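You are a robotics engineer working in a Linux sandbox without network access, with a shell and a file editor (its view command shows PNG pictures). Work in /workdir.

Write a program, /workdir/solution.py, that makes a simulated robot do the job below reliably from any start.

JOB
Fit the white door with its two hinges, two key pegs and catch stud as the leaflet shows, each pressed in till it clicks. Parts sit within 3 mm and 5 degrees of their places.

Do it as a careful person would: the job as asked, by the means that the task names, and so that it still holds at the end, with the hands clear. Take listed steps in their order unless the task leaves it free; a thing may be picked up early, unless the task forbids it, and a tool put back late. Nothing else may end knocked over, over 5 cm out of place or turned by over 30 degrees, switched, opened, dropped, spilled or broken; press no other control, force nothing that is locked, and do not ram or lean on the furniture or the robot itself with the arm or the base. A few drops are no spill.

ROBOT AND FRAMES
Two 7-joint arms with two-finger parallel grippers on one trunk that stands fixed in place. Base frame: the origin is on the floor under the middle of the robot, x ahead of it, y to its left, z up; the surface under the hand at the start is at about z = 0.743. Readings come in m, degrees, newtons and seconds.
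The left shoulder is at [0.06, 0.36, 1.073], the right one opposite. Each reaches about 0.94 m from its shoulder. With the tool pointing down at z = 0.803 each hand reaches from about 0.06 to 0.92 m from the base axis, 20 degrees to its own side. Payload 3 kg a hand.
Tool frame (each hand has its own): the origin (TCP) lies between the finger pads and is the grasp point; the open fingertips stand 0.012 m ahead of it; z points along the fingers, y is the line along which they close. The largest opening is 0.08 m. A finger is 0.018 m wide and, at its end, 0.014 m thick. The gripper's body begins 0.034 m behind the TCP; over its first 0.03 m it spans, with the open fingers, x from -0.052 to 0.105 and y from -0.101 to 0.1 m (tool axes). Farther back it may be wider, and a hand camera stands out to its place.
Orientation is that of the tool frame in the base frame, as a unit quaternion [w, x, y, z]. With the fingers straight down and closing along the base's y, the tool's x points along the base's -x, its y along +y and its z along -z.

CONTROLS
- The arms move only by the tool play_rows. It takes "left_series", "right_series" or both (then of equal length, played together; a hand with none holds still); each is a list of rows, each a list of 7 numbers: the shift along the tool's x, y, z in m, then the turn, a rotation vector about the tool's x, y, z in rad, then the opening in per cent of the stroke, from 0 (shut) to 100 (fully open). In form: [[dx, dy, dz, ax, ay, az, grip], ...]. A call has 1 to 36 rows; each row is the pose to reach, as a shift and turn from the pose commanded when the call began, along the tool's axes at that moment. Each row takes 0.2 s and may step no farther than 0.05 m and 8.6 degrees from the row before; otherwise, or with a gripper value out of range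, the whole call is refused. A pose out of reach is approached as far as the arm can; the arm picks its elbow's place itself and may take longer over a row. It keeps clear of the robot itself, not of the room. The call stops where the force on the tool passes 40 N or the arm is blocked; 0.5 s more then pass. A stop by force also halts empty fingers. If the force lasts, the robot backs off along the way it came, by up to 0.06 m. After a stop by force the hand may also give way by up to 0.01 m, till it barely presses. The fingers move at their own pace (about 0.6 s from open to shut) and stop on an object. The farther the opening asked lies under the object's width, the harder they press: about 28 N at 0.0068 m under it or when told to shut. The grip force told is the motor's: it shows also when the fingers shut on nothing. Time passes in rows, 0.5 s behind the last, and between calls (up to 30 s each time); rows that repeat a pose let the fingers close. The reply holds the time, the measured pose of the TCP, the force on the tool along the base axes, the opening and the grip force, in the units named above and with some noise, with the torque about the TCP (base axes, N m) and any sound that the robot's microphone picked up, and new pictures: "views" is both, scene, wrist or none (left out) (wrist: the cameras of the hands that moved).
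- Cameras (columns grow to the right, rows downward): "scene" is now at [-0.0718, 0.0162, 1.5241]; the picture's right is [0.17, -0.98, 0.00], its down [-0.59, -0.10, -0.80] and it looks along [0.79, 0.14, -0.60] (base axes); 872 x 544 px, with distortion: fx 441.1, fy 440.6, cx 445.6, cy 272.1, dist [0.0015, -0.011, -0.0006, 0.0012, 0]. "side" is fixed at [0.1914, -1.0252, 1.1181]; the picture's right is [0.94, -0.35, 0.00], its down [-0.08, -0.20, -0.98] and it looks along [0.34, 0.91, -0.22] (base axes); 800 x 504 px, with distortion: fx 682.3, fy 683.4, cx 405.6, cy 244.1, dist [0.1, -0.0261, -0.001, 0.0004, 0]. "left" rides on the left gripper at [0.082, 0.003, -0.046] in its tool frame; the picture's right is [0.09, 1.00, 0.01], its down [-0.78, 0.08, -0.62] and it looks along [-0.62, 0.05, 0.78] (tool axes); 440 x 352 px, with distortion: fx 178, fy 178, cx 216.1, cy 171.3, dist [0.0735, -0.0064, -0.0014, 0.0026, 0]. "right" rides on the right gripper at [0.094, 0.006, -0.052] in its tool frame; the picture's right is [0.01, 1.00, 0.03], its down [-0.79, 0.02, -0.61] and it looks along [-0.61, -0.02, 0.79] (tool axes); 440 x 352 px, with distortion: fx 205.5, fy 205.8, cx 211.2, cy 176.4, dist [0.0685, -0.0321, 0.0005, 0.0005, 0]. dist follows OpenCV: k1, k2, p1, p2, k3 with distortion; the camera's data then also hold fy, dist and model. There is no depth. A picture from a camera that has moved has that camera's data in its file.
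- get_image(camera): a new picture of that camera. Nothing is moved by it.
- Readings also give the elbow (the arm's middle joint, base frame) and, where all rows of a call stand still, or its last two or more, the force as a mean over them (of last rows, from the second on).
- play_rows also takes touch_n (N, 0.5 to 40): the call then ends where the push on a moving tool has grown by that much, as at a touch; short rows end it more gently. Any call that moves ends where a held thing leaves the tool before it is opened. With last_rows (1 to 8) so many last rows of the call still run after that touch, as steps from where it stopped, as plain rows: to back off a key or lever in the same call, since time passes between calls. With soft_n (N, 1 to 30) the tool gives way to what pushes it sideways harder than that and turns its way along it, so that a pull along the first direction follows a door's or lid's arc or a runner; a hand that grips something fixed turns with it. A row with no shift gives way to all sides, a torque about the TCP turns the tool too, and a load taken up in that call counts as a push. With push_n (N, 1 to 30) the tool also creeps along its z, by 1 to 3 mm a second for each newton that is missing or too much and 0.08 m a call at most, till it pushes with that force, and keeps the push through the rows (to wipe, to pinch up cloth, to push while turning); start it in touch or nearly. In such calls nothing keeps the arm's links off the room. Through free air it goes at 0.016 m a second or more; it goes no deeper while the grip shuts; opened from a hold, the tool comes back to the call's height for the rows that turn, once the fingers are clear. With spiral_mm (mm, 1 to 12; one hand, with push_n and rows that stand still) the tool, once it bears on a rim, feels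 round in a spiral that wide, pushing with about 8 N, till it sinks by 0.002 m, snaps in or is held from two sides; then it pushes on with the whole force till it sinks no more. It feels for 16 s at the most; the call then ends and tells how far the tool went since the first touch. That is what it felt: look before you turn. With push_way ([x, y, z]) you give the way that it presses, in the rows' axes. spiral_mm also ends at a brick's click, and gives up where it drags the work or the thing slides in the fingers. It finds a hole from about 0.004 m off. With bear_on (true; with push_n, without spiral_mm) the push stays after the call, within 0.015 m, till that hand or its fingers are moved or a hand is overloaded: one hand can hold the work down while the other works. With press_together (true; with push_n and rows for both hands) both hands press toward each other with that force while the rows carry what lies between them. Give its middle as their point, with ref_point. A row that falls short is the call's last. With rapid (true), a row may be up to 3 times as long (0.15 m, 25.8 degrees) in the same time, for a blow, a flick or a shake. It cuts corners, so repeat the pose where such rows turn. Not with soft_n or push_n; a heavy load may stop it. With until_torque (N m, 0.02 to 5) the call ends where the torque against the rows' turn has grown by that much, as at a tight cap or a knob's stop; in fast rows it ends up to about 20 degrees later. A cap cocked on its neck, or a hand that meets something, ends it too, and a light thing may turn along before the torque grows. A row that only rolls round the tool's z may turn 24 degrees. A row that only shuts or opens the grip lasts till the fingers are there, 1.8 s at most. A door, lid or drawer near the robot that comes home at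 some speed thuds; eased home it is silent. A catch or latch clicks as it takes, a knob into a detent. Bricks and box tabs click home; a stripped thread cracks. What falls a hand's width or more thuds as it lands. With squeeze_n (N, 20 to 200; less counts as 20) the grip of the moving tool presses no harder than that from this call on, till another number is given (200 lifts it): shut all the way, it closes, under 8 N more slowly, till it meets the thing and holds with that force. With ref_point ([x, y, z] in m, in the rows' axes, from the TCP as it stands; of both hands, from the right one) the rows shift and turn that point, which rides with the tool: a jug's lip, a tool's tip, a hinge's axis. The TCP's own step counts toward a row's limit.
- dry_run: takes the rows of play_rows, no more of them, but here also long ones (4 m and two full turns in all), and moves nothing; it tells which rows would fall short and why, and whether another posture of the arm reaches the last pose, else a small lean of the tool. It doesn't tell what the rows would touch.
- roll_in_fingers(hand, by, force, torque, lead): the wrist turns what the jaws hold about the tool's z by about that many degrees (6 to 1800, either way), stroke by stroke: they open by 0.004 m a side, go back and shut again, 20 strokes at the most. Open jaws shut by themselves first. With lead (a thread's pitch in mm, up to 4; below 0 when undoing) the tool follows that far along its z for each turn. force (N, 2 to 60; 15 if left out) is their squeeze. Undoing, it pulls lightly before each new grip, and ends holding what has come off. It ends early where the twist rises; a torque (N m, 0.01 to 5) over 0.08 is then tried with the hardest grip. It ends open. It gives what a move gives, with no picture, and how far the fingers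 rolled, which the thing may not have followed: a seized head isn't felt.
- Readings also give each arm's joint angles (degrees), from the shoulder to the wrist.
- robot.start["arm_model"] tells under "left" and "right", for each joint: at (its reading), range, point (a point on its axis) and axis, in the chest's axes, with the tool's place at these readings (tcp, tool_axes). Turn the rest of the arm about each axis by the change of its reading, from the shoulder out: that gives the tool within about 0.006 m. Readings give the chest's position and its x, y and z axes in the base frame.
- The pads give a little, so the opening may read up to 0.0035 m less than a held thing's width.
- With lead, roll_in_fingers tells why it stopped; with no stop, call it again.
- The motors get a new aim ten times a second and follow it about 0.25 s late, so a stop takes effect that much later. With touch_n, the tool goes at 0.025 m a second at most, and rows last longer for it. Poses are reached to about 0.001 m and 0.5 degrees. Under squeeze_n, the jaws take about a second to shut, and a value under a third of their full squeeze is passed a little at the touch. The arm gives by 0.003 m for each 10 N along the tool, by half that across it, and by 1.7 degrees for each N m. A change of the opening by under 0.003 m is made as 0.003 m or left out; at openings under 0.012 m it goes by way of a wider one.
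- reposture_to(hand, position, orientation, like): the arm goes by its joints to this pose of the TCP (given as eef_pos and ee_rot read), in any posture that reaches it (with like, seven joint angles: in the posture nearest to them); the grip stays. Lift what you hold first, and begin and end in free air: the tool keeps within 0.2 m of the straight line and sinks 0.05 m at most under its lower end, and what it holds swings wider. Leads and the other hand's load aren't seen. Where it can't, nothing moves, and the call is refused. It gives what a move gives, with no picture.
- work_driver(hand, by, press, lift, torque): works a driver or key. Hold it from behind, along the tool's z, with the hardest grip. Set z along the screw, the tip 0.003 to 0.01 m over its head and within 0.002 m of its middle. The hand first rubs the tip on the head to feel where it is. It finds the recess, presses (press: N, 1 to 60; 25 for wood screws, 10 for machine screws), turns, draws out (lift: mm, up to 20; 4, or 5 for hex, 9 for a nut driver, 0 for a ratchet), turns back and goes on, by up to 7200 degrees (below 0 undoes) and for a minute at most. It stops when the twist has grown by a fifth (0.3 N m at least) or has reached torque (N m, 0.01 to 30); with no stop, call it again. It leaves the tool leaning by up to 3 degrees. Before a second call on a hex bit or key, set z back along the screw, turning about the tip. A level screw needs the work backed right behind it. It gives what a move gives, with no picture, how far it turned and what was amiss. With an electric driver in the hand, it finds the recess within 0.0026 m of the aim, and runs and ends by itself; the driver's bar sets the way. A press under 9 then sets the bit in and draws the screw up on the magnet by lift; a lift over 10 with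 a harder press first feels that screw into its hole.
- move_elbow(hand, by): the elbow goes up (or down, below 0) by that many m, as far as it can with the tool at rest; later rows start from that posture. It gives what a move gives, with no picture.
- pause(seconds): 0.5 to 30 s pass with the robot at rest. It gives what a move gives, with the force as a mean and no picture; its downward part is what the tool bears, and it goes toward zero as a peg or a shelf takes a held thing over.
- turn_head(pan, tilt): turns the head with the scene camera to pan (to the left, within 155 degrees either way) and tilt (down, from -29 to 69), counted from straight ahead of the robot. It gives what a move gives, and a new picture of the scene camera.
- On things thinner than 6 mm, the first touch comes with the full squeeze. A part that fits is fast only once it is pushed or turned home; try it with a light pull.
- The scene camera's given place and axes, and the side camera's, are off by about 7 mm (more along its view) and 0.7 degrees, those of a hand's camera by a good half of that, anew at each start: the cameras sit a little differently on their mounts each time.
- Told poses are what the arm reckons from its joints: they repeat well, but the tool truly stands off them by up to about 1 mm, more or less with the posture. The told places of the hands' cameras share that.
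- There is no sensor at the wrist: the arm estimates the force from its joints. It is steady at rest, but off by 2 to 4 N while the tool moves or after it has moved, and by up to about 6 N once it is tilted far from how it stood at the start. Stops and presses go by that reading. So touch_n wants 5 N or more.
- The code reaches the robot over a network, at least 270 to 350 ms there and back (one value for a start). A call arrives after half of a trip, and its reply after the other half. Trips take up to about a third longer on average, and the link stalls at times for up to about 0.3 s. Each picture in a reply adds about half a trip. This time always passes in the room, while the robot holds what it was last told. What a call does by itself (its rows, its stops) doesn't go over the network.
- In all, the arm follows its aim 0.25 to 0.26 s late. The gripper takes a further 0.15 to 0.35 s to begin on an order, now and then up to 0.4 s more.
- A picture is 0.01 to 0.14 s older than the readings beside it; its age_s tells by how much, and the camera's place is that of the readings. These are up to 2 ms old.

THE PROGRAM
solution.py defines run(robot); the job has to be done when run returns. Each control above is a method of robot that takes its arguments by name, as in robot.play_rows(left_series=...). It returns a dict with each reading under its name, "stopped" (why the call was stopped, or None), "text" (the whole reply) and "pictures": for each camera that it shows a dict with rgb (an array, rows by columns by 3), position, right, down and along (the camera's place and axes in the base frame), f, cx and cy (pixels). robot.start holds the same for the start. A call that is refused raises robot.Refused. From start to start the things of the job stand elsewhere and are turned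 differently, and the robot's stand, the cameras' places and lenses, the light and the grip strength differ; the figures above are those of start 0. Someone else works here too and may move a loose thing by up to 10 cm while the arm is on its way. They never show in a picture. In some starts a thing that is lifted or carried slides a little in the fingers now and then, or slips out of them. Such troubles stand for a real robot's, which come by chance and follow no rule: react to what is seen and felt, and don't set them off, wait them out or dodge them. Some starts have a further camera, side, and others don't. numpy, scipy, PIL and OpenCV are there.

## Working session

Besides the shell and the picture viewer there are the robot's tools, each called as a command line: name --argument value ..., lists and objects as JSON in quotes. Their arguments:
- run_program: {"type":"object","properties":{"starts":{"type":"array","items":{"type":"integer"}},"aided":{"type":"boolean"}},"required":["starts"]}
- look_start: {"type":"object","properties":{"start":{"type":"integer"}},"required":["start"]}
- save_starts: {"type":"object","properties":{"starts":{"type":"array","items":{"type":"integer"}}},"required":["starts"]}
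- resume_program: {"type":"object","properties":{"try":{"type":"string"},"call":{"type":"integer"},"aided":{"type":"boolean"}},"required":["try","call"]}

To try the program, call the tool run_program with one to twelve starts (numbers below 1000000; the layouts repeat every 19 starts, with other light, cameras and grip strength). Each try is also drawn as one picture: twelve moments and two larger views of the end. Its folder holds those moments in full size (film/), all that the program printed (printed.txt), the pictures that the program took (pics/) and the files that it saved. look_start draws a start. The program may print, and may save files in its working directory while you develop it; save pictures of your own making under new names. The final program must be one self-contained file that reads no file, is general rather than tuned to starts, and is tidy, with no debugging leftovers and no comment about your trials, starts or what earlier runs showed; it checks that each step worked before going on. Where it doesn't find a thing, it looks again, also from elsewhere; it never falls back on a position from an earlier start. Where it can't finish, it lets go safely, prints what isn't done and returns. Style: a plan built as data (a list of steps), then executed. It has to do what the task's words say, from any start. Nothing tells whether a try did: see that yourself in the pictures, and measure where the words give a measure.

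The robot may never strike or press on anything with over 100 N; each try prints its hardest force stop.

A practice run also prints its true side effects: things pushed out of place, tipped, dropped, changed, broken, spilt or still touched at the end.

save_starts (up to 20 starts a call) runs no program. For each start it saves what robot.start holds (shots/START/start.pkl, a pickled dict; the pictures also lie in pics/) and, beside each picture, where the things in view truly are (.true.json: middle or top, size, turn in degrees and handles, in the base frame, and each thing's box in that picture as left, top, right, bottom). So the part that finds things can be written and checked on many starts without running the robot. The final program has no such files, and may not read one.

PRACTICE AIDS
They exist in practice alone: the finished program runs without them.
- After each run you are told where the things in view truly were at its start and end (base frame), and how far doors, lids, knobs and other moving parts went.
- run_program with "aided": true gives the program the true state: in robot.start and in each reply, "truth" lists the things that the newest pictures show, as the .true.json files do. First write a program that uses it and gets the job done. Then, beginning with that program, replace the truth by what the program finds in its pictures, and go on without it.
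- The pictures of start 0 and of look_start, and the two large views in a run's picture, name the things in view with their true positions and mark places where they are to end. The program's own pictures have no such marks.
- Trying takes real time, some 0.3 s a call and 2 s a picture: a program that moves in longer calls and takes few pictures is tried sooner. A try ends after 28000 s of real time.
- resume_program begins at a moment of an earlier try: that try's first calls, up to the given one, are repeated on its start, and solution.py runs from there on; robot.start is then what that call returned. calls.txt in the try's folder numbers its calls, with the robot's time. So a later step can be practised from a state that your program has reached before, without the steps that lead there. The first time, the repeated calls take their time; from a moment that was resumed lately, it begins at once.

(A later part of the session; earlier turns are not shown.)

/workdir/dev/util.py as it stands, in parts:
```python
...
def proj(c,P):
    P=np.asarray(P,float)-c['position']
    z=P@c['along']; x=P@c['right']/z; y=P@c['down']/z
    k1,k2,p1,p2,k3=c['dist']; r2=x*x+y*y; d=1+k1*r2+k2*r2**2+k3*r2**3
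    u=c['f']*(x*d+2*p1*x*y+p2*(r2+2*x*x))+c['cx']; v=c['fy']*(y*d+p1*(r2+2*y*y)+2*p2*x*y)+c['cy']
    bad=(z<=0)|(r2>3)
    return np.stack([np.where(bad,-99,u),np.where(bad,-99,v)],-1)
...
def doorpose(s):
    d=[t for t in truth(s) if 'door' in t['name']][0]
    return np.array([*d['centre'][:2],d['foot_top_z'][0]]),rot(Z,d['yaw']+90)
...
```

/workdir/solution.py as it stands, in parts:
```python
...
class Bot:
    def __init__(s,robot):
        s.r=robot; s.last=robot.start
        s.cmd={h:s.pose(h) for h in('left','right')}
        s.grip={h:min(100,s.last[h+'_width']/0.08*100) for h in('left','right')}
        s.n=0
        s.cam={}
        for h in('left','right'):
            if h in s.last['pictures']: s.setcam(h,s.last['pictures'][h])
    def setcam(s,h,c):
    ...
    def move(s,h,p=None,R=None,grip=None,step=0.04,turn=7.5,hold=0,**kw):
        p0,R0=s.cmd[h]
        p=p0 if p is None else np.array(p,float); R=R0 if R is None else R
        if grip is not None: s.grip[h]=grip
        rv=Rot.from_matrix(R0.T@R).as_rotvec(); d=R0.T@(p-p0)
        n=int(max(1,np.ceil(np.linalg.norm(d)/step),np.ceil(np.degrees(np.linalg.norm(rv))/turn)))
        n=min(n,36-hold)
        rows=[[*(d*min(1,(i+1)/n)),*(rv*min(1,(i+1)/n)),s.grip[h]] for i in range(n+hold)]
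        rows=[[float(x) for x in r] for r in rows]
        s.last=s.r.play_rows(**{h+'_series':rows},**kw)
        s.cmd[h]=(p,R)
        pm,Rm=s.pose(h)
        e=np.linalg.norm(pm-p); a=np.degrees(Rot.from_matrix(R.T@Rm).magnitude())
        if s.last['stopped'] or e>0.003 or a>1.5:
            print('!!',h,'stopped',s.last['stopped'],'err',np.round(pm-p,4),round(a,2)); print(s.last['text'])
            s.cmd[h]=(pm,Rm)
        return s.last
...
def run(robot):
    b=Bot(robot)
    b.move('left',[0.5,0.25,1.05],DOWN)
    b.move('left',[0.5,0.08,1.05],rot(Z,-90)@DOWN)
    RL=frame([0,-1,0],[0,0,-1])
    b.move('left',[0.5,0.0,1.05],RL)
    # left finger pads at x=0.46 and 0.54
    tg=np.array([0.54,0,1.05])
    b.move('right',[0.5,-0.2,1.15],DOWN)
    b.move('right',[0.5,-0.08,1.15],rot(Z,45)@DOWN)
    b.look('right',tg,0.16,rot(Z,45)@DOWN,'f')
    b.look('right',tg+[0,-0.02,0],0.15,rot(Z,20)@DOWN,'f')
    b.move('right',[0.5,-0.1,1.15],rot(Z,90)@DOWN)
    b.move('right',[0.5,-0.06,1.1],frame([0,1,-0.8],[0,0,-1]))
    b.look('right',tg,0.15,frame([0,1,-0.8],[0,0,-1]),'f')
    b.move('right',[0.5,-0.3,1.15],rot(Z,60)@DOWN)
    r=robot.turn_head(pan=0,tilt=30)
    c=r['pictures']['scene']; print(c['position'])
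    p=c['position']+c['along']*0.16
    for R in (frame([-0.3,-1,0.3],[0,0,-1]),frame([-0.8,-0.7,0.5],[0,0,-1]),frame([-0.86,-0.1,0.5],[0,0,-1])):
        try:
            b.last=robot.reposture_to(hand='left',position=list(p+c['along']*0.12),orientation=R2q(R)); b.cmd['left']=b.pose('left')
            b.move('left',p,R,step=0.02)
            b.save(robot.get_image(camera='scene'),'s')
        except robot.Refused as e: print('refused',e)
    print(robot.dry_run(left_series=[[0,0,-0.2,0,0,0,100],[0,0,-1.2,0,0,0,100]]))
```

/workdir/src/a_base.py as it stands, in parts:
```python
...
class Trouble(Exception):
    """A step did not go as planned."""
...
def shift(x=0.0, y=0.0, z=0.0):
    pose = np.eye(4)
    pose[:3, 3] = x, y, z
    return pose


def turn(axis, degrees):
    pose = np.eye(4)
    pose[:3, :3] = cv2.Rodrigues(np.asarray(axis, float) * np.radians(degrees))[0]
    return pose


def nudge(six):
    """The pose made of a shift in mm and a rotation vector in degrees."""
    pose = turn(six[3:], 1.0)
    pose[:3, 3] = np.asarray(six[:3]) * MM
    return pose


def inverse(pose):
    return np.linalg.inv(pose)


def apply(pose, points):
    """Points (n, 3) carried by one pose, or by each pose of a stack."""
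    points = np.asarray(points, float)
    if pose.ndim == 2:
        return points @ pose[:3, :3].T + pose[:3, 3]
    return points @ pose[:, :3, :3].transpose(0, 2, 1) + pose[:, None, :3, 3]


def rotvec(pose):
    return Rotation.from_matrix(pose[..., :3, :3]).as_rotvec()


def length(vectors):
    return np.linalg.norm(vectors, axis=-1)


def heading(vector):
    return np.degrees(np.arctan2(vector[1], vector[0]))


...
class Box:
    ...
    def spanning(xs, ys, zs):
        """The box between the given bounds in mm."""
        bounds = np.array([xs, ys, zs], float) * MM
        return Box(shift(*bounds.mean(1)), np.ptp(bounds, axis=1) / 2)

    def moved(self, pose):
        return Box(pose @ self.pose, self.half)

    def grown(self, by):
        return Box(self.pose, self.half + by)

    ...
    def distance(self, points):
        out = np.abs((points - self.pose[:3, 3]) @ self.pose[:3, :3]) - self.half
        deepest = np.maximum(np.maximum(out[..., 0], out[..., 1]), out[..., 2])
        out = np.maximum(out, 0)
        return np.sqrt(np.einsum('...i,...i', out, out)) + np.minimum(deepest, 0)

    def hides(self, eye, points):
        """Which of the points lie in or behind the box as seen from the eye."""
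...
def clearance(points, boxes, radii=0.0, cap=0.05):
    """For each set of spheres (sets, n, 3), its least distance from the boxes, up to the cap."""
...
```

View /workdir/pics/a.png

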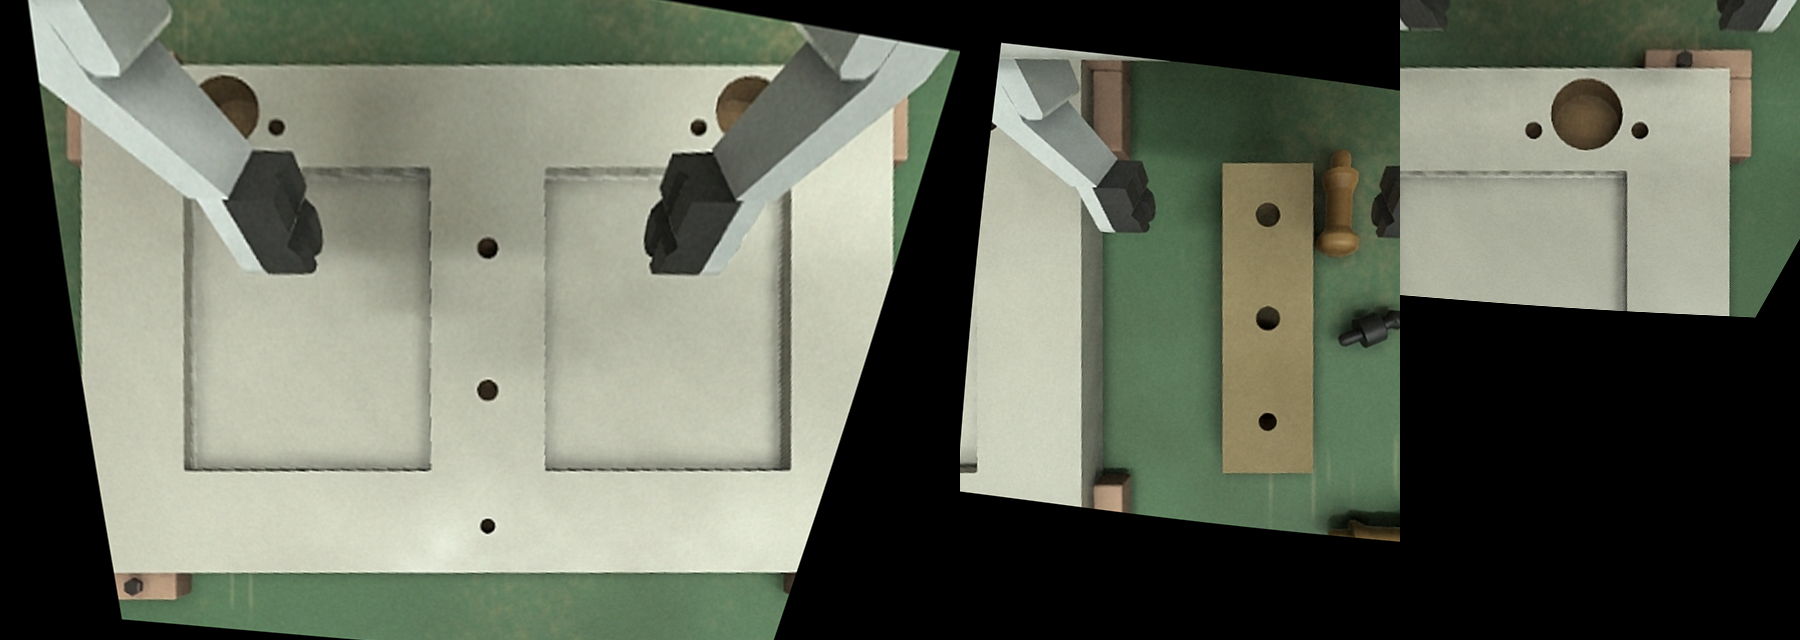

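```bash
cd /workdir/src; cat > b_kit.py <<'E'

# ---------------------------------------------------------------- the door, its bench and the fittings

DOOR_TOP = 18 * MM
PANEL_TOP = 10 * MM
STUD_HOLE = (-102, 0, 7)
PEG_HOLES = [(35, 0, 10), (-35, 0, 10)]
CUP_HOLES = [(102.5, -130, 35), (102.5, 130, 35)]
DOWEL_HOLES = [(x - 8, y + side, 8) for x, y, _ in CUP_HOLES for side in (-26, 26)]
HOLES = np.array([STUD_HOLE, *PEG_HOLES, *CUP_HOLES, *DOWEL_HOLES]) * MM

TABLE = Box.spanning((-215, 600), (-1500, 520), (-60, 0))
DOOR = Box.spanning((-125, 125), (-200, 200), (0, 18))
PANELS = Box.spanning((-125, 125), (-200, 200), (0, PANEL_TOP / MM))
RAILS = ([Box.spanning(xs, (-200, 200), (0, 18)) for xs in ((-125, -75), (75, 125))]
         + [Box.spanning((-125, 125), ys, (0, 18)) for ys in ((-200, -150), (-28, 28), (150, 200))])
JIG = ([Box.spanning((79 * a, 138 * a), (160 * b, 213 * b), (0, 14)) for a in (-1, 1) for b in (-1, 1)]
       + [Box.spanning((-75, 75), (-312, -268), (0, 18))])
ROOM = [Box.spanning((-1500, 900), (490, 900), (-700, 1500)),
        Box.spanning((420, 900), (-1500, 900), (-700, 1500)),
        Box.spanning((-150, 600), (-1500, -640), (0, 200)),
        Box.spanning((120, 600), (-1500, -560), (0, 320))]

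E
cat > c_arm.py <<'E'

# ---------------------------------------------------------------- the arms

STROKE = 0.08
HAND_BODY = [Box.spanning((-21, 21), (-102, 102), (-50, -34)),
             Box.spanning((-31, 31), (-104, 104), (-145, -50)),
             Box.spanning((-52, -25), (-20, 20), (-95, -47))]
DOWN = np.diag([-1.0, 1.0, -1.0, 1.0])


def finger_boxes(opening):
    inner = opening / MM / 2
    return [box for s in (-1, 1) for box in (
        Box.spanning((-9, 9), (s * inner, s * (inner + 14)), (-7, 12)),
        Box.spanning((-10.5, 10.5), (s * (inner + 4), s * (inner + 20)), (-17, -7)),
        Box.spanning((-10.5, 10.5), (s * (inner + 2), s * (inner + 27)), (-34, -17)))]


def attitude(yaw, tilt=0.0, lean=0.0):
    """Fingers down, turned by yaw; tilt swings them away from the camera, lean sideways."""
    return turn(Z, yaw) @ turn(X, lean) @ turn(Y, -tilt) @ DOWN


class Arm:
    """One arm: its kinematics, what it may bump into, and its moves, in the bench frame."""

    def __init__(self, cell, name):
        self.cell, self.name = cell, name
        start = cell.robot.start
        model = start['arm_model'][name]
        self.at, self.limits = np.array(model['at']), np.array(model['range']).T
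        self.points, self.axes = np.array(model['point']), np.array(model['axis'])
        self.axes /= length(self.axes)[:, None]
        self.spin = np.array([np.cross(np.eye(3), axis) for axis in self.axes])
        self.chest = shift(*start['chest position'])
        self.chest[:3, :3] = np.transpose(start['chest axes'])
        self.tool = shift(*model['tcp'])
        self.tool[:3, :3] = Rotation.from_matrix(np.transpose(model['tool_axes'])).as_matrix()
        self.side = 1 if name == 'left' else -1
        self.bench = np.eye(4)
        self.lens_fix = np.eye(4)
        self.opening = STROKE
        self.load = []
        picture = start['pictures'].get(name) or cell.robot.get_image(camera=name)['pictures'][name]
        self.told_lens = inverse(self.pose) @ told_camera(picture)
        housing = apply(self.told_lens, [0, 0, -0.01])
        skin = np.vstack([box.skin(0.016) for box in HAND_BODY])
        skin = skin[np.min([box.distance(skin) for box in HAND_BODY], axis=0) > -MM]
        self.shell = np.vstack([skin, np.linspace([0.03, 0, -0.095], housing, 6)])
        self.shell_radii = np.r_[np.zeros(len(skin)), np.full(5, 0.01), 0.023]

    # readings

    def reading(self, key):
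        return self.cell.state[f'{self.name}_{key}']

    @property
    def pose(self):
        pose = shift(*self.reading('eef_pos'))
        pose[:3, :3] = Rotation.from_quat(np.roll(self.reading('ee_rot'), -1)).as_matrix()
        return inverse(self.bench) @ pose

    @property
    def joints(self):
        return np.array(self.reading('joint angles'))

    @property
    def force(self):
        return self.bench[:3, :3].T @ self.reading('ft_force')

    @property
    def lens(self):
        return self.told_lens @ self.lens_fix

    @property
    def other(self):
        return self.cell.arms['right' if self.name == 'left' else 'left']

    @property
    def shoulder(self):
        return apply(inverse(self.bench) @ self.chest, self.points[0])

    # kinematics

    def chain(self, joints):
        """For each posture the tool's pose, and a point and the axis of each joint."""
        angles = np.radians(np.atleast_2d(joints) - self.at)[..., None, None]
        turns = np.eye(3) + np.sin(angles) * self.spin + (1 - np.cos(angles)) * (self.spin @ self.spin)
        root = inverse(self.bench) @ self.chest
        count = len(angles)
        rotation, offset = np.tile(root[:3, :3], (count, 1, 1)), np.tile(root[:3, 3], (count, 1))
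        points, axes = np.empty((2, count, 7, 3))
        for j in range(7):
            points[:, j], axes[:, j] = rotation @ self.points[j] + offset, rotation @ self.axes[j]
            rotation = rotation @ turns[:, j]
            offset = points[:, j] - rotation @ self.points[j]
        poses = np.tile(np.eye(4), (count, 1, 1))
        poses[:, :3, :3], poses[:, :3, 3] = rotation, offset
        return poses @ self.tool, points, axes

    def solve(self, goals, joints, rounds=12, swivel=None):
        """Postures for the goals and how far they keep from the joints' ends (below 0: no solution)."""
        joints = np.array(joints, float)
        low, high = self.limits[0] + 4, self.limits[1] - 4
        low[3] = 36
        for k in range(rounds + 1):
            poses, points, axes = self.chain(joints)
            miss = np.hstack([goals[:, :3, 3] - poses[:, :3, 3], 0.3 * rotvec(
                goals[:, :3, :3] @ poses[:, :3, :3].transpose(0, 2, 1))])
            if k == rounds:
                break
            miss *= np.minimum(1, 0.15 / (length(miss) + 1e-9))[:, None]
            rates = np.concatenate([np.cross(axes, poses[:, None, :3, 3] - points), 0.3 * axes], 2)
            pull = np.zeros_like(joints)
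            if swivel is not None and k < rounds - 4:
                pull[:, 2] = np.clip(0.5 * np.radians(swivel - joints[:, 2]), -0.3, 0.3)
                miss -= np.einsum('njk,nj->nk', rates, pull)
            gram = rates.transpose(0, 2, 1) @ rates + 2e-4 * np.eye(6)
            step = pull + (rates @ np.linalg.solve(gram, miss[..., None]))[..., 0]
            joints += np.degrees(step * np.minimum(1, 0.6 / (np.abs(step).max(1) + 1e-9))[:, None])
            if swivel is not None:
                middle = self.limits[:, 6].mean()
                joints[:, 6] = (joints[:, 6] - middle + 180) % 360 + middle - 180
            joints[:, :6] = np.clip(joints[:, :6], low[:6], high[:6])
        room = np.minimum(joints - low, high - joints).min(1)
        return joints, np.where(length(miss) < MM, room - 1, -1)

    # collisions

    def links(self, joints):
        """Spheres that cover the arm's links: centres (n, k, 3) and radii."""
        poses, p, a = self.chain(joints)
        back = -poses[:, :3, 2]
        inward = -self.side * a[:, 5]
        bend = p[:, 5] + self.side * 0.384 * a[:, 4]
        spheres = [(p[:, 1] + s * (p[:, 2] - p[:, 1]), 0.07) for s in (0.4, 0.6, 0.8)]
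        spheres += [(p[:, 3] + s * a[:, 3], 0.068) for s in (-0.055, 0, 0.055)]
        spheres += [(bend + s * (p[:, 5] - bend), 0.065) for s in (0.2, 0.4)]
        spheres += [(bend + s * (p[:, 5] - bend) + out * inward, 0.052)
                    for s, out in ((0.55, 0.05), (0.7, 0.075), (0.85, 0.08), (1, 0.08), (1, 0.03), (1, -0.005))]
        spheres += [(poses[:, :3, 3] + s * back, 0.052) for s in (0.14, 0.19, 0.245)]
        spheres += [((poses[:, :3, 3] + 0.207 * back + p[:, 5]) / 2, 0.055)]
        return np.stack([c for c, _ in spheres], 1), np.array([r for _, r in spheres]), poses

    def bulk(self, joints):
        """The links' spheres with coarse ones for the hand."""
        centres, radii, poses = self.links(joints)
        hand = [[0, y, -0.075] for y in (-0.07, -0.025, 0.025, 0.07)] + [[0, y, -0.01] for y in (-0.04, 0, 0.04)]
        hand = apply(poses, np.vstack([hand, self.shell[-1]]))
        return np.concatenate([centres, hand], 1), np.r_[radii, [0.055] * 4, [0.028] * 4]

    def hand_room(self, poses, opening, boxes):
        """Clearance of the fingers and of the hand's body at each pose."""
        fingers = np.vstack([box.skin(0.005 if k % 3 == 0 else 0.011) for k, box in enumerate(finger_boxes(opening))])
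        return (clearance(apply(poses, fingers), boxes),
                clearance(apply(poses, self.shell), boxes, self.shell_radii))

    def link_room(self, joints, boxes):
        """Clearance of the links from the boxes and of the whole arm from the other one."""
        centres, radii = self.bulk(joints)
        others, other_radii = self.other.bulk(self.other.joints)
        apart = (length(centres[:, :, None] - others[0]) - radii[:, None] - other_radii).min((1, 2))
        return np.minimum(clearance(centres[:, :-8], boxes, radii[:-8]), apart - 0.015)

    def plan(self, options, opening, boxes, margin=MM):
        """The best feasible one of the options (cost, poses, note), as (poses, note, first posture).

        The arm is to go to an option's first pose freely and through the others in straight lines.
        """
        options = sorted(options, key=lambda option: option[0])
        best, best_cost = None, np.inf
        for first in range(0, len(options), 60):
            batch = options[first:first + 60]
            if batch[0][0] + 0.5 > best_cost:
                break
            costs, ways = np.array([o[0] for o in batch], float), np.array([o[1] for o in batch])
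            fingers, body = (r.reshape(len(batch), -1).min(1)
                             for r in self.hand_room(ways.reshape(-1, 4, 4), opening, boxes))
            costs += 60 * np.maximum(0, 0.02 - body)
            wrists = ways[..., :3, 3] - 0.207 * ways[..., :3, 2]
            chosen = np.flatnonzero((fingers >= margin) & (body >= max(margin, 0.005))
                                    & (length(wrists - self.shoulder).max(1) < 0.81))
            if not len(chosen):
                continue
            swivels = np.tile([0.0, -30.0, 30.0, -60.0, 60.0], len(chosen))
            chosen = np.repeat(chosen, 5)
            seeds = np.tile([15.0, 30.0, 0.0, 100.0, 0.0, 50.0, -45.0], (len(chosen), 1))
            postures, room = self.solve(ways[chosen, 0], seeds, 32, swivels)
            joints, free = postures, self.link_room(postures, boxes)
            for k in range(1, ways.shape[1]):
                joints, more = self.solve(ways[chosen, k], joints, 8)
                room, free = np.minimum(room, more), np.minimum(free, self.link_room(joints, boxes))
            totals = (costs[chosen] + 0.06 * np.maximum(0, 20 - room) + 40 * np.maximum(0, 0.045 - free)
                      + 0.006 * np.abs(swivels) + 0.003 * length(postures - self.joints))
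            totals[(room < 0) | (free < 0.012)] = np.inf
            k = totals.argmin()
            if totals[k] < best_cost:
                best, best_cost = (ways[chosen[k]], batch[chosen[k]][2], postures[k]), totals[k]
        return best

    def way_is_free(self, start, end, boxes):
        """Whether the joints can go straight from one posture to the other."""
        joints = np.linspace(start, end, int(np.abs(end - start).max() / 2.5) + 3)
        poses = self.chain(joints)[0]
        rooms = [self.link_room(joints, boxes), *self.hand_room(poses, self.reading('width'), boxes)]
        if self.load:
            rooms.append(clearance(apply(poses, np.vstack([box.skin(0.01) for box in self.load])), boxes))
        return all(room.min() >= min(0.015, room[0] - 0.002, room[-1] - 0.002) for room in rooms)

    def route(self, end, boxes):
        """Postures that lead to the given one through free air."""
        start = self.joints
        if self.way_is_free(start, end, boxes):
            return [end]
        for height, back in itertools.product((0.04, 0.09, 0.16, 0.26), (0, 0.06, 0.14)):
            for shares in ([0.5], [0.15, 0.85], [0, 0.5, 1]):
                between = start + np.outer(shares, end - start)
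                lifted = shift(-back, -0.6 * back * (self.side > 0), height) @ self.chain(between)[0]
                vias, room = self.solve(lifted, between)
                stops = [start, *vias, end]
                if room.min() >= 0 and all(self.way_is_free(a, b, boxes) for a, b in zip(stops, stops[1:])):
                    return stops[1:]
        raise Trouble(f'no free way for the {self.name} arm')

    # moves

    def travel(self, posture):
        """Goes through free air to the posture."""
        for joints in self.route(posture, self.cell.obstacles()):
            pose = self.bench @ self.chain(joints)[0][0]
            self.cell.call('reposture_to', hand=self.name, position=pose[:3, 3].tolist(), like=joints.tolist(),
                           orientation=np.roll(Rotation.from_matrix(pose[:3, :3]).as_quat(), 1).tolist())
            if gap(self.bench @ self.pose, pose)[0] > 0.01:
                raise Trouble(f'the {self.name} arm did not get through: {self.cell.state["stopped"]}')

    def move(self, goal=None, opening=None, pace=0.02, wait=0, **options):
        """Goes straight to the goal by at most `pace` a row, then waits for so many rows."""
        if opening is not None:
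            self.opening = float(np.clip(opening, 0, STROKE))
        step = np.eye(4) if goal is None else inverse(self.pose) @ goal
        whole = np.r_[step[:3, 3], rotvec(step)]
        count = min(36 - wait, int(max(length(whole[:3]) / pace, length(whole[3:]) / 0.1)) + 1)
        rows = [[*(whole * min(1, (k + 1) / count)).tolist(), 100 * self.opening / STROKE]
                for k in range(count + wait)]
        return self.cell.call('play_rows', **{f'{self.name}_series': rows}, **options)

    def snap(self):
        picture = self.move(wait=1, views='wrist')['pictures'][self.name]
        view = View(picture, inverse(self.bench) @ told_camera(picture) @ self.lens_fix)
        view.screens = self.cell.screens()
        return view

    def look(self, target, distance, yaw=0.0, tilt=0.0, offset=0.0, strict=1.0):
        """Takes a picture of the target, from as near to the wished attitude as is feasible."""
        options = []
        aim = apply(self.lens, [0, -np.sin(np.radians(offset)), np.cos(np.radians(offset))]) - self.lens[:3, 3]
        for more, swing, tip, lean in itertools.product((1, 1.2, 1.5), range(-180, 180, 15),
                                                        (-15, 0, 12, 25, 40), (-25, 0, 25)):
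            pose = shift(*target) @ attitude(yaw + swing, tilt + tip, lean) @ shift(
                *-(self.lens[:3, 3] + aim * distance * more))
            options.append((strict * abs(swing) / 20 + abs(tip) / 12 + abs(lean) / 15 + 6 * (more - 1), [pose], None))
        found = self.plan(options, self.reading('width'), self.cell.obstacles(), margin=0.02)
        if found is None:
            raise Trouble(f'the {self.name} hand cannot get a view')
        self.travel(found[2])
        return self.snap()

E
cat > d_view.py <<'E'

# ---------------------------------------------------------------- pictures

def told_camera(picture):
    pose = shift(*picture['position'])
    axes = np.transpose([picture['right'], picture['down'], picture['along']])
    pose[:3, :3] = Rotation.from_matrix(axes).as_matrix()
    return pose


def sample(image, pixels, border=cv2.BORDER_REPLICATE):
    grid = np.asarray(pixels, np.float32)
    flat = grid.reshape(-1, grid.shape[-2], 2)
    return cv2.remap(image, flat, None, cv2.INTER_LINEAR, borderMode=border).reshape(grid.shape[:-1] + image.shape[2:])


class View:
    """A picture with its camera's pose and the boxes of the robot that may hide things in it."""

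    def __init__(self, picture, pose):
        self.picture, self.pose, self.screens = picture, pose, []
        self.rgb = np.asarray(picture['rgb'], np.float32)
        self.grey = self.rgb.mean(2)
        self.size = np.array(self.grey.shape[::-1])
        self.focus = np.array([picture['f'], picture.get('fy', picture['f'])])
        self.centre = np.array([picture['cx'], picture['cy']])
        self.dist = np.array(picture.get('dist', np.zeros(5)), float)

    @property
    def eye(self):
        return self.pose[:3, 3]

    def project(self, points):
        local = (np.asarray(points) - self.eye) @ self.pose[:3, :3]
        flat = local[..., :2] / np.maximum(local[..., 2:], 1e-3)
        x, y = flat[..., 0], flat[..., 1]
        k1, k2, p1, p2, k3 = self.dist
        r2 = x * x + y * y
        near = r2 < 3.3
        r2 = r2 * near
        gain = 1 + r2 * (k1 + r2 * (k2 + r2 * k3)) + 2 * near * (p1 * y + p2 * x)
        return np.stack([x * gain + p2 * r2, y * gain + p1 * r2], -1) * self.focus + self.centre

    def rays(self, pixels):
        flat = ((np.asarray(pixels, float) - self.centre) / self.focus).reshape(-1, 1, 2)
        flat = cv2.undistortPoints(flat, np.eye(3), self.dist).reshape(np.shape(pixels))
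        return flat @ self.pose[:3, :2].T + self.pose[:3, 2]

    def on_level(self, pixels, z):
        rays = self.rays(pixels)
        return self.eye + rays * ((z - self.eye[2]) / np.minimum(rays[..., 2:], -1e-3))

    def shows(self, points, boxes=()):
        """Which points are in the picture and not behind the robot or the boxes."""
        pixels = self.project(points)
        seen = ((pixels > 3) & (pixels < self.size - 4)).all(-1)
        for box in (*self.screens, *boxes):
            seen &= ~box.hides(self.eye, points)
        return seen


def level_grid(xs, ys, z, cell):
    x, y = np.meshgrid(np.arange(*xs, cell), np.arange(*ys, cell), indexing='ij')
    return np.stack([x, y, np.full_like(x, z)], -1)


# ---------------------------------------------------------------- finding the door

def spot_door(view, height):
    """The door's rough pose in the view's frame and how well it matches, for a table at that height."""
    cell = 0.004
    grid = level_grid((0.2, 1.3), (-0.8, 0.8), height + DOOR_TOP, cell)
    white = np.sqrt(sample(view.rgb.min(2), view.project(grid)))
    patch = level_grid((-0.22, 0.221), (-0.28, 0.281), 0, cell)

    def detail(image):
        return cv2.GaussianBlur(image, (0, 0), 1) - cv2.GaussianBlur(image, (0, 0), 4)

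    seen, best = detail(white), (-1, None)
    for yaw, scale in itertools.product(range(-36, 37, 2), (0.98, 1.02)):
        local = apply(turn(Z, -yaw), patch) * scale
        drawing = (DOOR.distance(local + MM * Z) < 0).astype(np.float32)
        for x, y, bore in HOLES:
            drawing[length(local[..., :2] - (x, y)) < bore / 2] = 0
        match = cv2.matchTemplate(seen, detail(drawing), cv2.TM_CCOEFF_NORMED)
        i, j = np.unravel_index(match.argmax(), match.shape)
        if match[i, j] > best[0]:
            middle = grid[i, j] - patch[0, 0]
            best = match[i, j], shift(*middle[:2], height) @ turn(Z, yaw)
    return best


def hole_rim(hole, grow=0.0, count=24):
    angles = np.linspace(0, 2 * np.pi, count, endpoint=False)
    ring = np.stack([np.cos(angles), np.sin(angles), 0 * angles], 1)
    return np.array([hole[0], hole[1], DOOR_TOP]) + ring * (hole[2] / 2 + grow)


def find_holes(view, slack):
    """The door's open holes in the view, as pairs of bench point and pixel."""
    cell = MM
    grid = level_grid((-0.16, 0.16), (-0.24, 0.24), DOOR_TOP, cell)
    flat = sample(view.grey, view.project(grid))
    dark = 1 - flat / np.maximum(cv2.morphologyEx(flat, cv2.MORPH_CLOSE, np.ones((45, 45))), 1)
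    shown = [hole for hole in HOLES if view.shows(hole_rim(hole, 0.005)).all()]
    if len(shown) < 2:
        return []
    pattern = np.zeros_like(dark)
    for x, y, bore in shown:
        out = length(grid[..., :2] - (x, y)) - bore / 2
        for zone, sign in (((out < 0) & (out > -0.006), 1), ((out > 0) & (out < 0.004), -1)):
            pattern[zone] += sign / zone.sum()
    pad = int(slack / cell)
    match = cv2.matchTemplate(np.pad(dark, pad), pattern, cv2.TM_CCORR)
    offset = (np.array(np.unravel_index(match.argmax(), match.shape)) - pad) * cell
    pairs = []
    for hole in shown:
        centre = hole_centre(view, hole + np.r_[offset, 0])
        if centre is not None:
            pairs.append((np.r_[hole[:2], DOOR_TOP], view.project(np.r_[centre, DOOR_TOP])))
    return pairs


def hole_centre(view, hole):
    """Where on the door's top the view shows the middle of a hole that is expected near there."""
    hole, bore = np.array(hole), hole[2]
    for reach in (0.004, 0.003, 0.0025):
        steps = np.linspace(-reach, reach, 33)
        spokes = np.stack([hole_rim(hole, max(s, -hole[2] / 2)) for s in steps], 1)
        shades = sample(view.grey, view.project(spokes))
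        inner, outer = shades.min(1), np.median(shades.max(1))
        if np.median(inner) > 0.72 * outer:
            return None
        level = (outer + np.minimum(shades[:, 5], np.median(inner) * 1.3))[:, None] / 2
        past = (shades > level) & (np.arange(33) > shades.argmin(1)[:, None].clip(0, 16))
        k = past.argmax(1).clip(1, 32)
        rows = np.arange(len(k))
        share = ((level[:, 0] - shades[rows, k - 1]) / (shades[rows, k] - shades[rows, k - 1] + 1e-6)).clip(0, 1)
        rim = (spokes[rows, k - 1] + share[:, None] * (spokes[rows, k] - spokes[rows, k - 1]))[:, :2]
        fit = least_squares(lambda h: (length(rim - h[:2] * MM) - h[2] * MM / 2) / MM, hole / MM,
                            loss='cauchy', f_scale=0.4)
        hole = fit.x * MM
    round_enough = np.quantile(np.abs(fit.fun), 0.85) < 0.6 and abs(hole[2] - bore) < 0.0015 + 0.05 * bore
    return hole[:2] if round_enough else None


def calibrate(views, bench, trust=(4, 0.5)):
    """Fits the bench's pose and the error of the camera's mounting to the holes in the views.

    Returns both poses, the number of holes used and their misfit in pixels.
    """
    told = [told_camera(view.picture) for view in views]
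    values = np.zeros(10)

    def place(values):
        frame, fix = bench @ nudge([*values[:3], 0, 0, values[3]]), nudge(values[4:])
        for view, camera in zip(views, told):
            view.pose = inverse(frame) @ camera @ fix
        return frame, fix

    def misfit(values):
        place(values)
        errors = [(view.project([p for p, _ in pairs]) - [q for _, q in pairs]).ravel() / 0.3
                  for view, pairs in zip(views, found) if pairs]
        return np.concatenate([*errors, values[:4] / 30, values[4:] / np.repeat(trust, 3)])

    for slack in (0.03, 0.006):
        place(values)
        found = [find_holes(view, slack) for view in views]
        values = least_squares(misfit, values, loss='soft_l1', f_scale=2).x
    errors = misfit(values)[:-10] * 0.3
    return *place(values), len(errors) // 2, np.quantile(np.abs(errors), 0.8) if len(errors) else np.inf

E
cat > ../dev/ex3.py <<'E'
import pickle,time
class Cell:
    def __init__(self, robot):
        self.robot, self.state = robot, robot.start
        self.arms = {name: Arm(self, name) for name in ('left', 'right')}
    def call(self, name, **k):
        t=self.state['clock']
        self.state=getattr(self.robot,name)(**k)
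        if name=='reposture_to':
            print(name,k['hand'],np.round(k['like']),np.round(self.arms[k['hand']].joints-k['like'],1),np.round(np.array(self.state[k['hand']+'_eef_pos'])-k['position'],4),round(self.state['clock']-t,1),self.state['stopped'],{a:b for a,b in self.state.items() if a not in self.robot.start and 'allow' not in a})
        return self.state
    def obstacles(self):
        return [TABLE.grown(0.04),*ROOM,Box.spanning((0,200),(-350,350),(0,300)).moved(shift(0.13)@turn(Y,25))]
    def screens(self):
        return [b.moved(a.pose) for a in self.arms.values() for b in finger_boxes(a.reading('width'))+HAND_BODY]
def run(robot):
    c=Cell(robot); L,R=c.arms['left'],c.arms['right']
    log={'truth':robot.start.get('truth')}
    for a in (L,R):
        y=a.pose[1,3]
        a.move(shift(0.36,0.3 if a is L else -0.4,1.1)@DOWN,pace=0.04)
    pic=c.call('turn_head',pan=robot.start['head pan, tilt'][0],tilt=42)['pictures']['scene']
    v=View(pic,told_camera(pic))
    sc,bench=spot_door(v,0.743); print(sc,bench[:3,3],heading(bench[:3,0]))
    log['scene']=pic
    for a in(L,R): a.bench=bench
    for a in(R,L):
        home=a.joints
        s=a.side
        vs=[a.look(t,d,yaw,tilt,10) for t,d,yaw,tilt in [([0,0,.018],0.3,0,-10),([-0.03,0,.018],0.17,0,-10),([0.03,0.05*s,.018],0.22,-70*s,0),([-0.03,0,.018],0.17,-150*s,0),([-0.02,0,.018],0.18,60*s,0),([0.06,0.07*s,.018],0.2,0,10)]]
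        b,fix,n,e=calibrate(vs,a.bench); print(a.name,b[:3,3],heading(b[:3,0]),fix[:3,3],np.degrees(rotvec(fix)),n,e)
        old=a.bench
        for v in vs: v.screens=[x.moved(inverse(b)@old) for x in v.screens]
        a.bench,a.lens_fix=b,fix
        if a is R: L.bench=b
        sv=[a.look([x,0.3*s,0],0.26,yaw,-15,10) for x,yaw in ((-0.08,0),(0.1,0),(0,50*s),(0,-50*s))]
        cl=[]
        for t in robot.start['truth']:
            if t['name'] in (('cup hinge',) if a is L else ('key peg','catch stud')):
                p=apply(inverse(b),t['centre'])
                cl+=[a.look(p,0.16,yaw,-10,5) for yaw in(-45,45)]
        log[a.name]=dict(bench=b,fix=fix,**{k:[(v.picture,v.pose,[(x.pose,x.half) for x in v.screens]) for v in w] for k,w in(('cal',vs),('survey',sv),('close',cl))})
        a.travel(home)
    pickle.dump(log,open('log.pkl','wb'))
E
cd ..; cat src/[a-d]_*.py dev/ex3.py > solution.py; cat src/[a-d]_*.py > dev/core.py; cd dev; python3 - <<'E'
import util,time
from core import *
for s in range(0,38):
    pic=util.start(s)['pictures']['scene']; v=View(pic,told_camera(pic))
    t=time.time(); sc,b=spot_door(v,0.743); o,R=util.doorpose(s)
    print(s,round(float(sc),2),np.round(b[:3,3]-o,3),round(heading(b[:3,0])-heading(R[:,0])),round(time.time()-t,1),end=' | ')
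    b,fix,n,e=calibrate([v],b,(7,0.7)); print(np.round(b[:3,3]-o,3),n,round(e,2))
E
```

```text
0 0.66 [0.011 0.003 0.   ] 0 0.4 | [-0.008 -0.006  0.011] 8 0.06
1 0.56 [-0.003  0.01   0.005] 0 0.4 | [-0.002  0.009  0.004] 9 0.08
2 0.64 [-0.013  0.013  0.   ] 0 0.4 | [-0.005  0.014 -0.002] 4 0.05
3 0.72 [-0.011 -0.001  0.007] 0 0.4 | [-0.007 -0.002  0.011] 8 0.11
4 0.66 [-0.001  0.     0.004] 0 0.4 | [-0.01   0.002  0.011] 6 0.05
5 0.69 [ 0.004  0.002 -0.006] -1 0.4 | [-0.011  0.001  0.005] 7 0.09
6 0.73 [-0.003  0.014 -0.006] 0 0.4 | [-0.004  0.009 -0.003] 6 0.07
7 0.76 [ 0.035 -0.007  0.008] -1 0.4 | [ 0.019 -0.008  0.009] 9 0.1
8 0.7 [-0.029 -0.001 -0.004] 2 0.4 | [-0.001  0.009 -0.003] 8 0.12
9 0.69 [-0.02  -0.004 -0.002] 1 0.4 | [-0.01   0.     0.003] 9 0.06
10 0.71 [0.009 0.    0.001] 0 0.4 | [ 0.004 -0.005  0.002] 9 0.06
11 0.71 [-0.013  0.     0.006] -1 0.4 | [-0.005 -0.003  0.004] 9 0.07
12 0.54 [ 0.033  0.02  -0.006] -1 0.4 | [0.006 0.009 0.007] 6 0.09
13 0.74 [ 0.004 -0.011  0.001] 0 0.4 | [-0.011 -0.007  0.01 ] 9 0.05
14 0.68 [-0.039  0.002  0.009] 0 0.4 | [-0.01   0.011 -0.005] 9 0.07
15 0.75 [-0.003  0.001  0.002] 0 0.4 | [ 0.005 -0.001 -0.007] 9 0.05
16 0.69 [0.019 0.011 0.006] 1 0.4 | [0.008 0.008 0.004] 9 0.06
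17 0.65 [ 0.    -0.011  0.01 ] 0 0.4 | [ 0.005 -0.001  0.008] 8 0.07
18 0.71 [-0.028  0.002  0.007] 0 0.4 | [-0.012  0.004  0.002] 9 0.07
19 0.64 [0.007 0.007 0.   ] 0 0.4 | [-0.004  0.002  0.   ] 8 0.06Traceback (most recent call last):
  File "<stdin>", line 5, in <module>
  File "/workdir/dev/util.py", line 23, in doorpose
    d=[t for t in truth(s) if 'door' in t['name']][0]
      ~~~~~~~~~~~~~~~~~~~~~~~~~~~~~~~~~~~~~~~~~~~~^^^
IndexError: list index out of range
```

run_program --starts '[1]' --aided true

```text
start 1: the program ran to its end; ended at 140 s after 66 calls; force stops 0; side effects: none; picture: runs/006_start1/film.png
truly, at the start (base frame, m): catch stud middle [0.647, -0.421, 0.746], turned -137.0 degrees; key peg middle [0.538, -0.406, 0.747], turned 161.0 degrees; key peg middle [0.713, -0.414, 0.747], turned -94.0 degrees; cup hinge middle [0.788, 0.218, 0.747], turned 70.0 degrees; cup hinge middle [0.623, 0.261, 0.747], turned -42.0 degrees; key cupboard door middle [0.711, -0.082, 0.747], turned -100.0 degrees
truly, at the end (base frame, m): catch stud middle [0.647, -0.421, 0.746], turned -137.0 degrees; key peg middle [0.538, -0.406, 0.747], turned 161.0 degrees; key peg middle [0.713, -0.414, 0.747], turned -94.0 degrees; cup hinge middle [0.788, 0.218, 0.747], turned 70.0 degrees; cup hinge middle [0.623, 0.261, 0.747], turned -42.0 degrees
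8] [ 0.0005 -0.0001 -0.0005] 2.9 None {}
reposture_to right [ -3.  42.  -0.  91.  -8.  55. -33.] [-0.8  0.   1.   0.  -0.9  0.   0.4] [-0.0002 -0.0002 -0.0001] 3.0 None {}
reposture_to right [ -2. -48.  -5. 155.  -4.  72.  -4.] [-0.2 -0.1  0.1  0.   0.1  0.  -0.2] [-0.0006  0.0001  0.0005] 3.7 None {}
reposture_to left [36. 40. -0. 73. -1. 65. 27.] [-1.  -0.1  1.6  0.3 -1.3 -0.2  0.7] [-0.0005  0.     -0.0002] 3.7 None {}
reposture_to left [35. 55. -0. 65. -1. 58. 26.] [-0.9 -0.   1.4 -0.  -1.5 -0.1  0.7] [0.0003 0.0002 0.0008] 1.7 None {}
reposture_to left [ 30.  59.   0.  50.  -0.  71. -50.] [-0.4 -0.2  0.7  0.3 -0.4 -0.2  0. ] [-0.0001  0.0002 -0.0002] 3.1 None {}
reposture_to left [  36.   50.    0.   74.   -0.   56. -124.] [ 0.9 -0.1 -1.3  0.3  1.2 -0.3 -0.6] [-0.0003  0.0001  0.0005] 3.0 None {}
reposture_to left [34. 55. -0. 62.  0. 62. 84.] [ 0.9 -0.1 -1.4  0.1  1.2  0.  -0.6] [ 0.0001  0.0003 -0.0001] 6.2 None {}
reposture_to left [29. 54. -0. 65. -4. 52. 22.] [-0.4 -0.2  0.6  0.4 -0.6 -0.3  0.3] [-0.      0.0006 -0.    ] 2.7 None {}
left [ 0.71193175 -0.08169383  0.73842391] -9.727529363877554 [-0.00357251 -0.00187006 -0.0011933 ] [ 0.05090809 -0.41336101 -0.03928443] 44 0.21826959051398662
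reposture_to left [11. 39. -0. 81.  0. 75.  2.] [-0.6 -0.3  0.7  0.4 -0.2 -0.5  0.2] [0.0003 0.0003 0.0004] 2.8 None {}
reposture_to left [11. 43. -0. 79. -0. 47.  2.] [-0.   0.   0.1 -0.1 -0.5  0.1  0.6] [-0.     -0.0003  0.0002] 1.8 None {}
reposture_to left [ 24.  55. -30.  60.  35.  84.  35.] [ 1.2  0.4 -2.3  0.1  1.9  0.3 -0.5] [-0.0001  0.0001  0.0006] 2.1 None {}
reposture_to left [ 16.  54.  -0.  56. -10.  82. -41.] [ 0.1 -0.2 -0.3  0.4  0.1 -0.4  0.2] [-0.0001  0.0001 -0.0005] 3.1 None {}
reposture_to left [ 14.  63.  -0.  52.  -7.  73. -38.] [-0.4  0.2  0.6 -0.5 -0.5  0.5 -0. ] [-0.      0.      0.0008] 1.6 None {}
reposture_to left [ 23.  66. -30.  52.  35.  76.  31.] [-1.1 -0.7  2.4  0.3 -2.2 -0.6  0.8] [-0.0001 -0.0001  0.0001] 2.9 None {}
reposture_to left [ 23.  34. -15. 100.  11.  56.   1.] [-0.2 -0.2  0.3  0.1 -0.4 -0.3  0.1] [ 0.0002 -0.0004  0.0008] 2.6 None {}
reposture_to left [ 13.  30.  -0. 112.  -9.  46. -35.] [-0.4 -0.   0.4  0.1 -0.4 -0.1  0.3] [ 0.0004 -0.0001 -0.0003] 1.9 None {}
reposture_to left [ 35.  35. -30. 111.  31.  51.  21.] [-1.5 -0.5  1.7  0.1 -1.4 -0.5  1. ] [0.0002 0.0003 0.0004] 2.6 None {}
reposture_to left [ 14. -46.  -2. 155.  -2.  71.  13.] [-0.5 -0.2  0.5  0.1  0.1 -0.1 -0.4] [-0.0004  0.0001  0.0001] 3.4 None {}
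```

```bash
cd /workdir; sed -i "s/        if name=='reposture_to':/        if name=='reposture_to' and (self.state['stopped'] or np.abs(self.arms[k['hand']].joints-k['like']).max()>6):/" dev/ex3.py; sed -i "s/; print(sc,bench\[:3,3\],heading(bench\[:3,0\]))//; s/print(a.name,b\[:3,3\],heading(b\[:3,0\]),fix\[:3,3\],np.degrees(rotvec(fix)),n,e)/print(a.name,b[:3,3].round(4),heading(b[:3,0]).round(2),n,e.round(2))/" dev/ex3.py; sed -i "s/d=\[t for t in truth(s) if 'door'/d=[t for t in truth(s%19) if 'door'/" dev/util.py; cat src/[a-d]_*.py dev/ex3.py > solution.py; du -sh runs/006_start1; df -h . | tail -1; grep -v reposture runs/006_start1/printed.txt
```

```text
28M	runs/006_start1
/dev/vda        252G  1.7G   80G   3% /
0.7063144 [ 0.708 -0.072  0.743] -10.0
right [ 0.71143859 -0.08217688  0.73653676] -9.670687243103673 [ 0.00328038 -0.00093516  0.00415131] [-0.01046185  0.09409188 -0.33207194] 38 0.13694395511274138
left [ 0.71193175 -0.08169383  0.73842391] -9.727529363877554 [-0.00357251 -0.00187006 -0.0011933 ] [ 0.05090809 -0.41336101 -0.03928443] 44 0.21826959051398662
```

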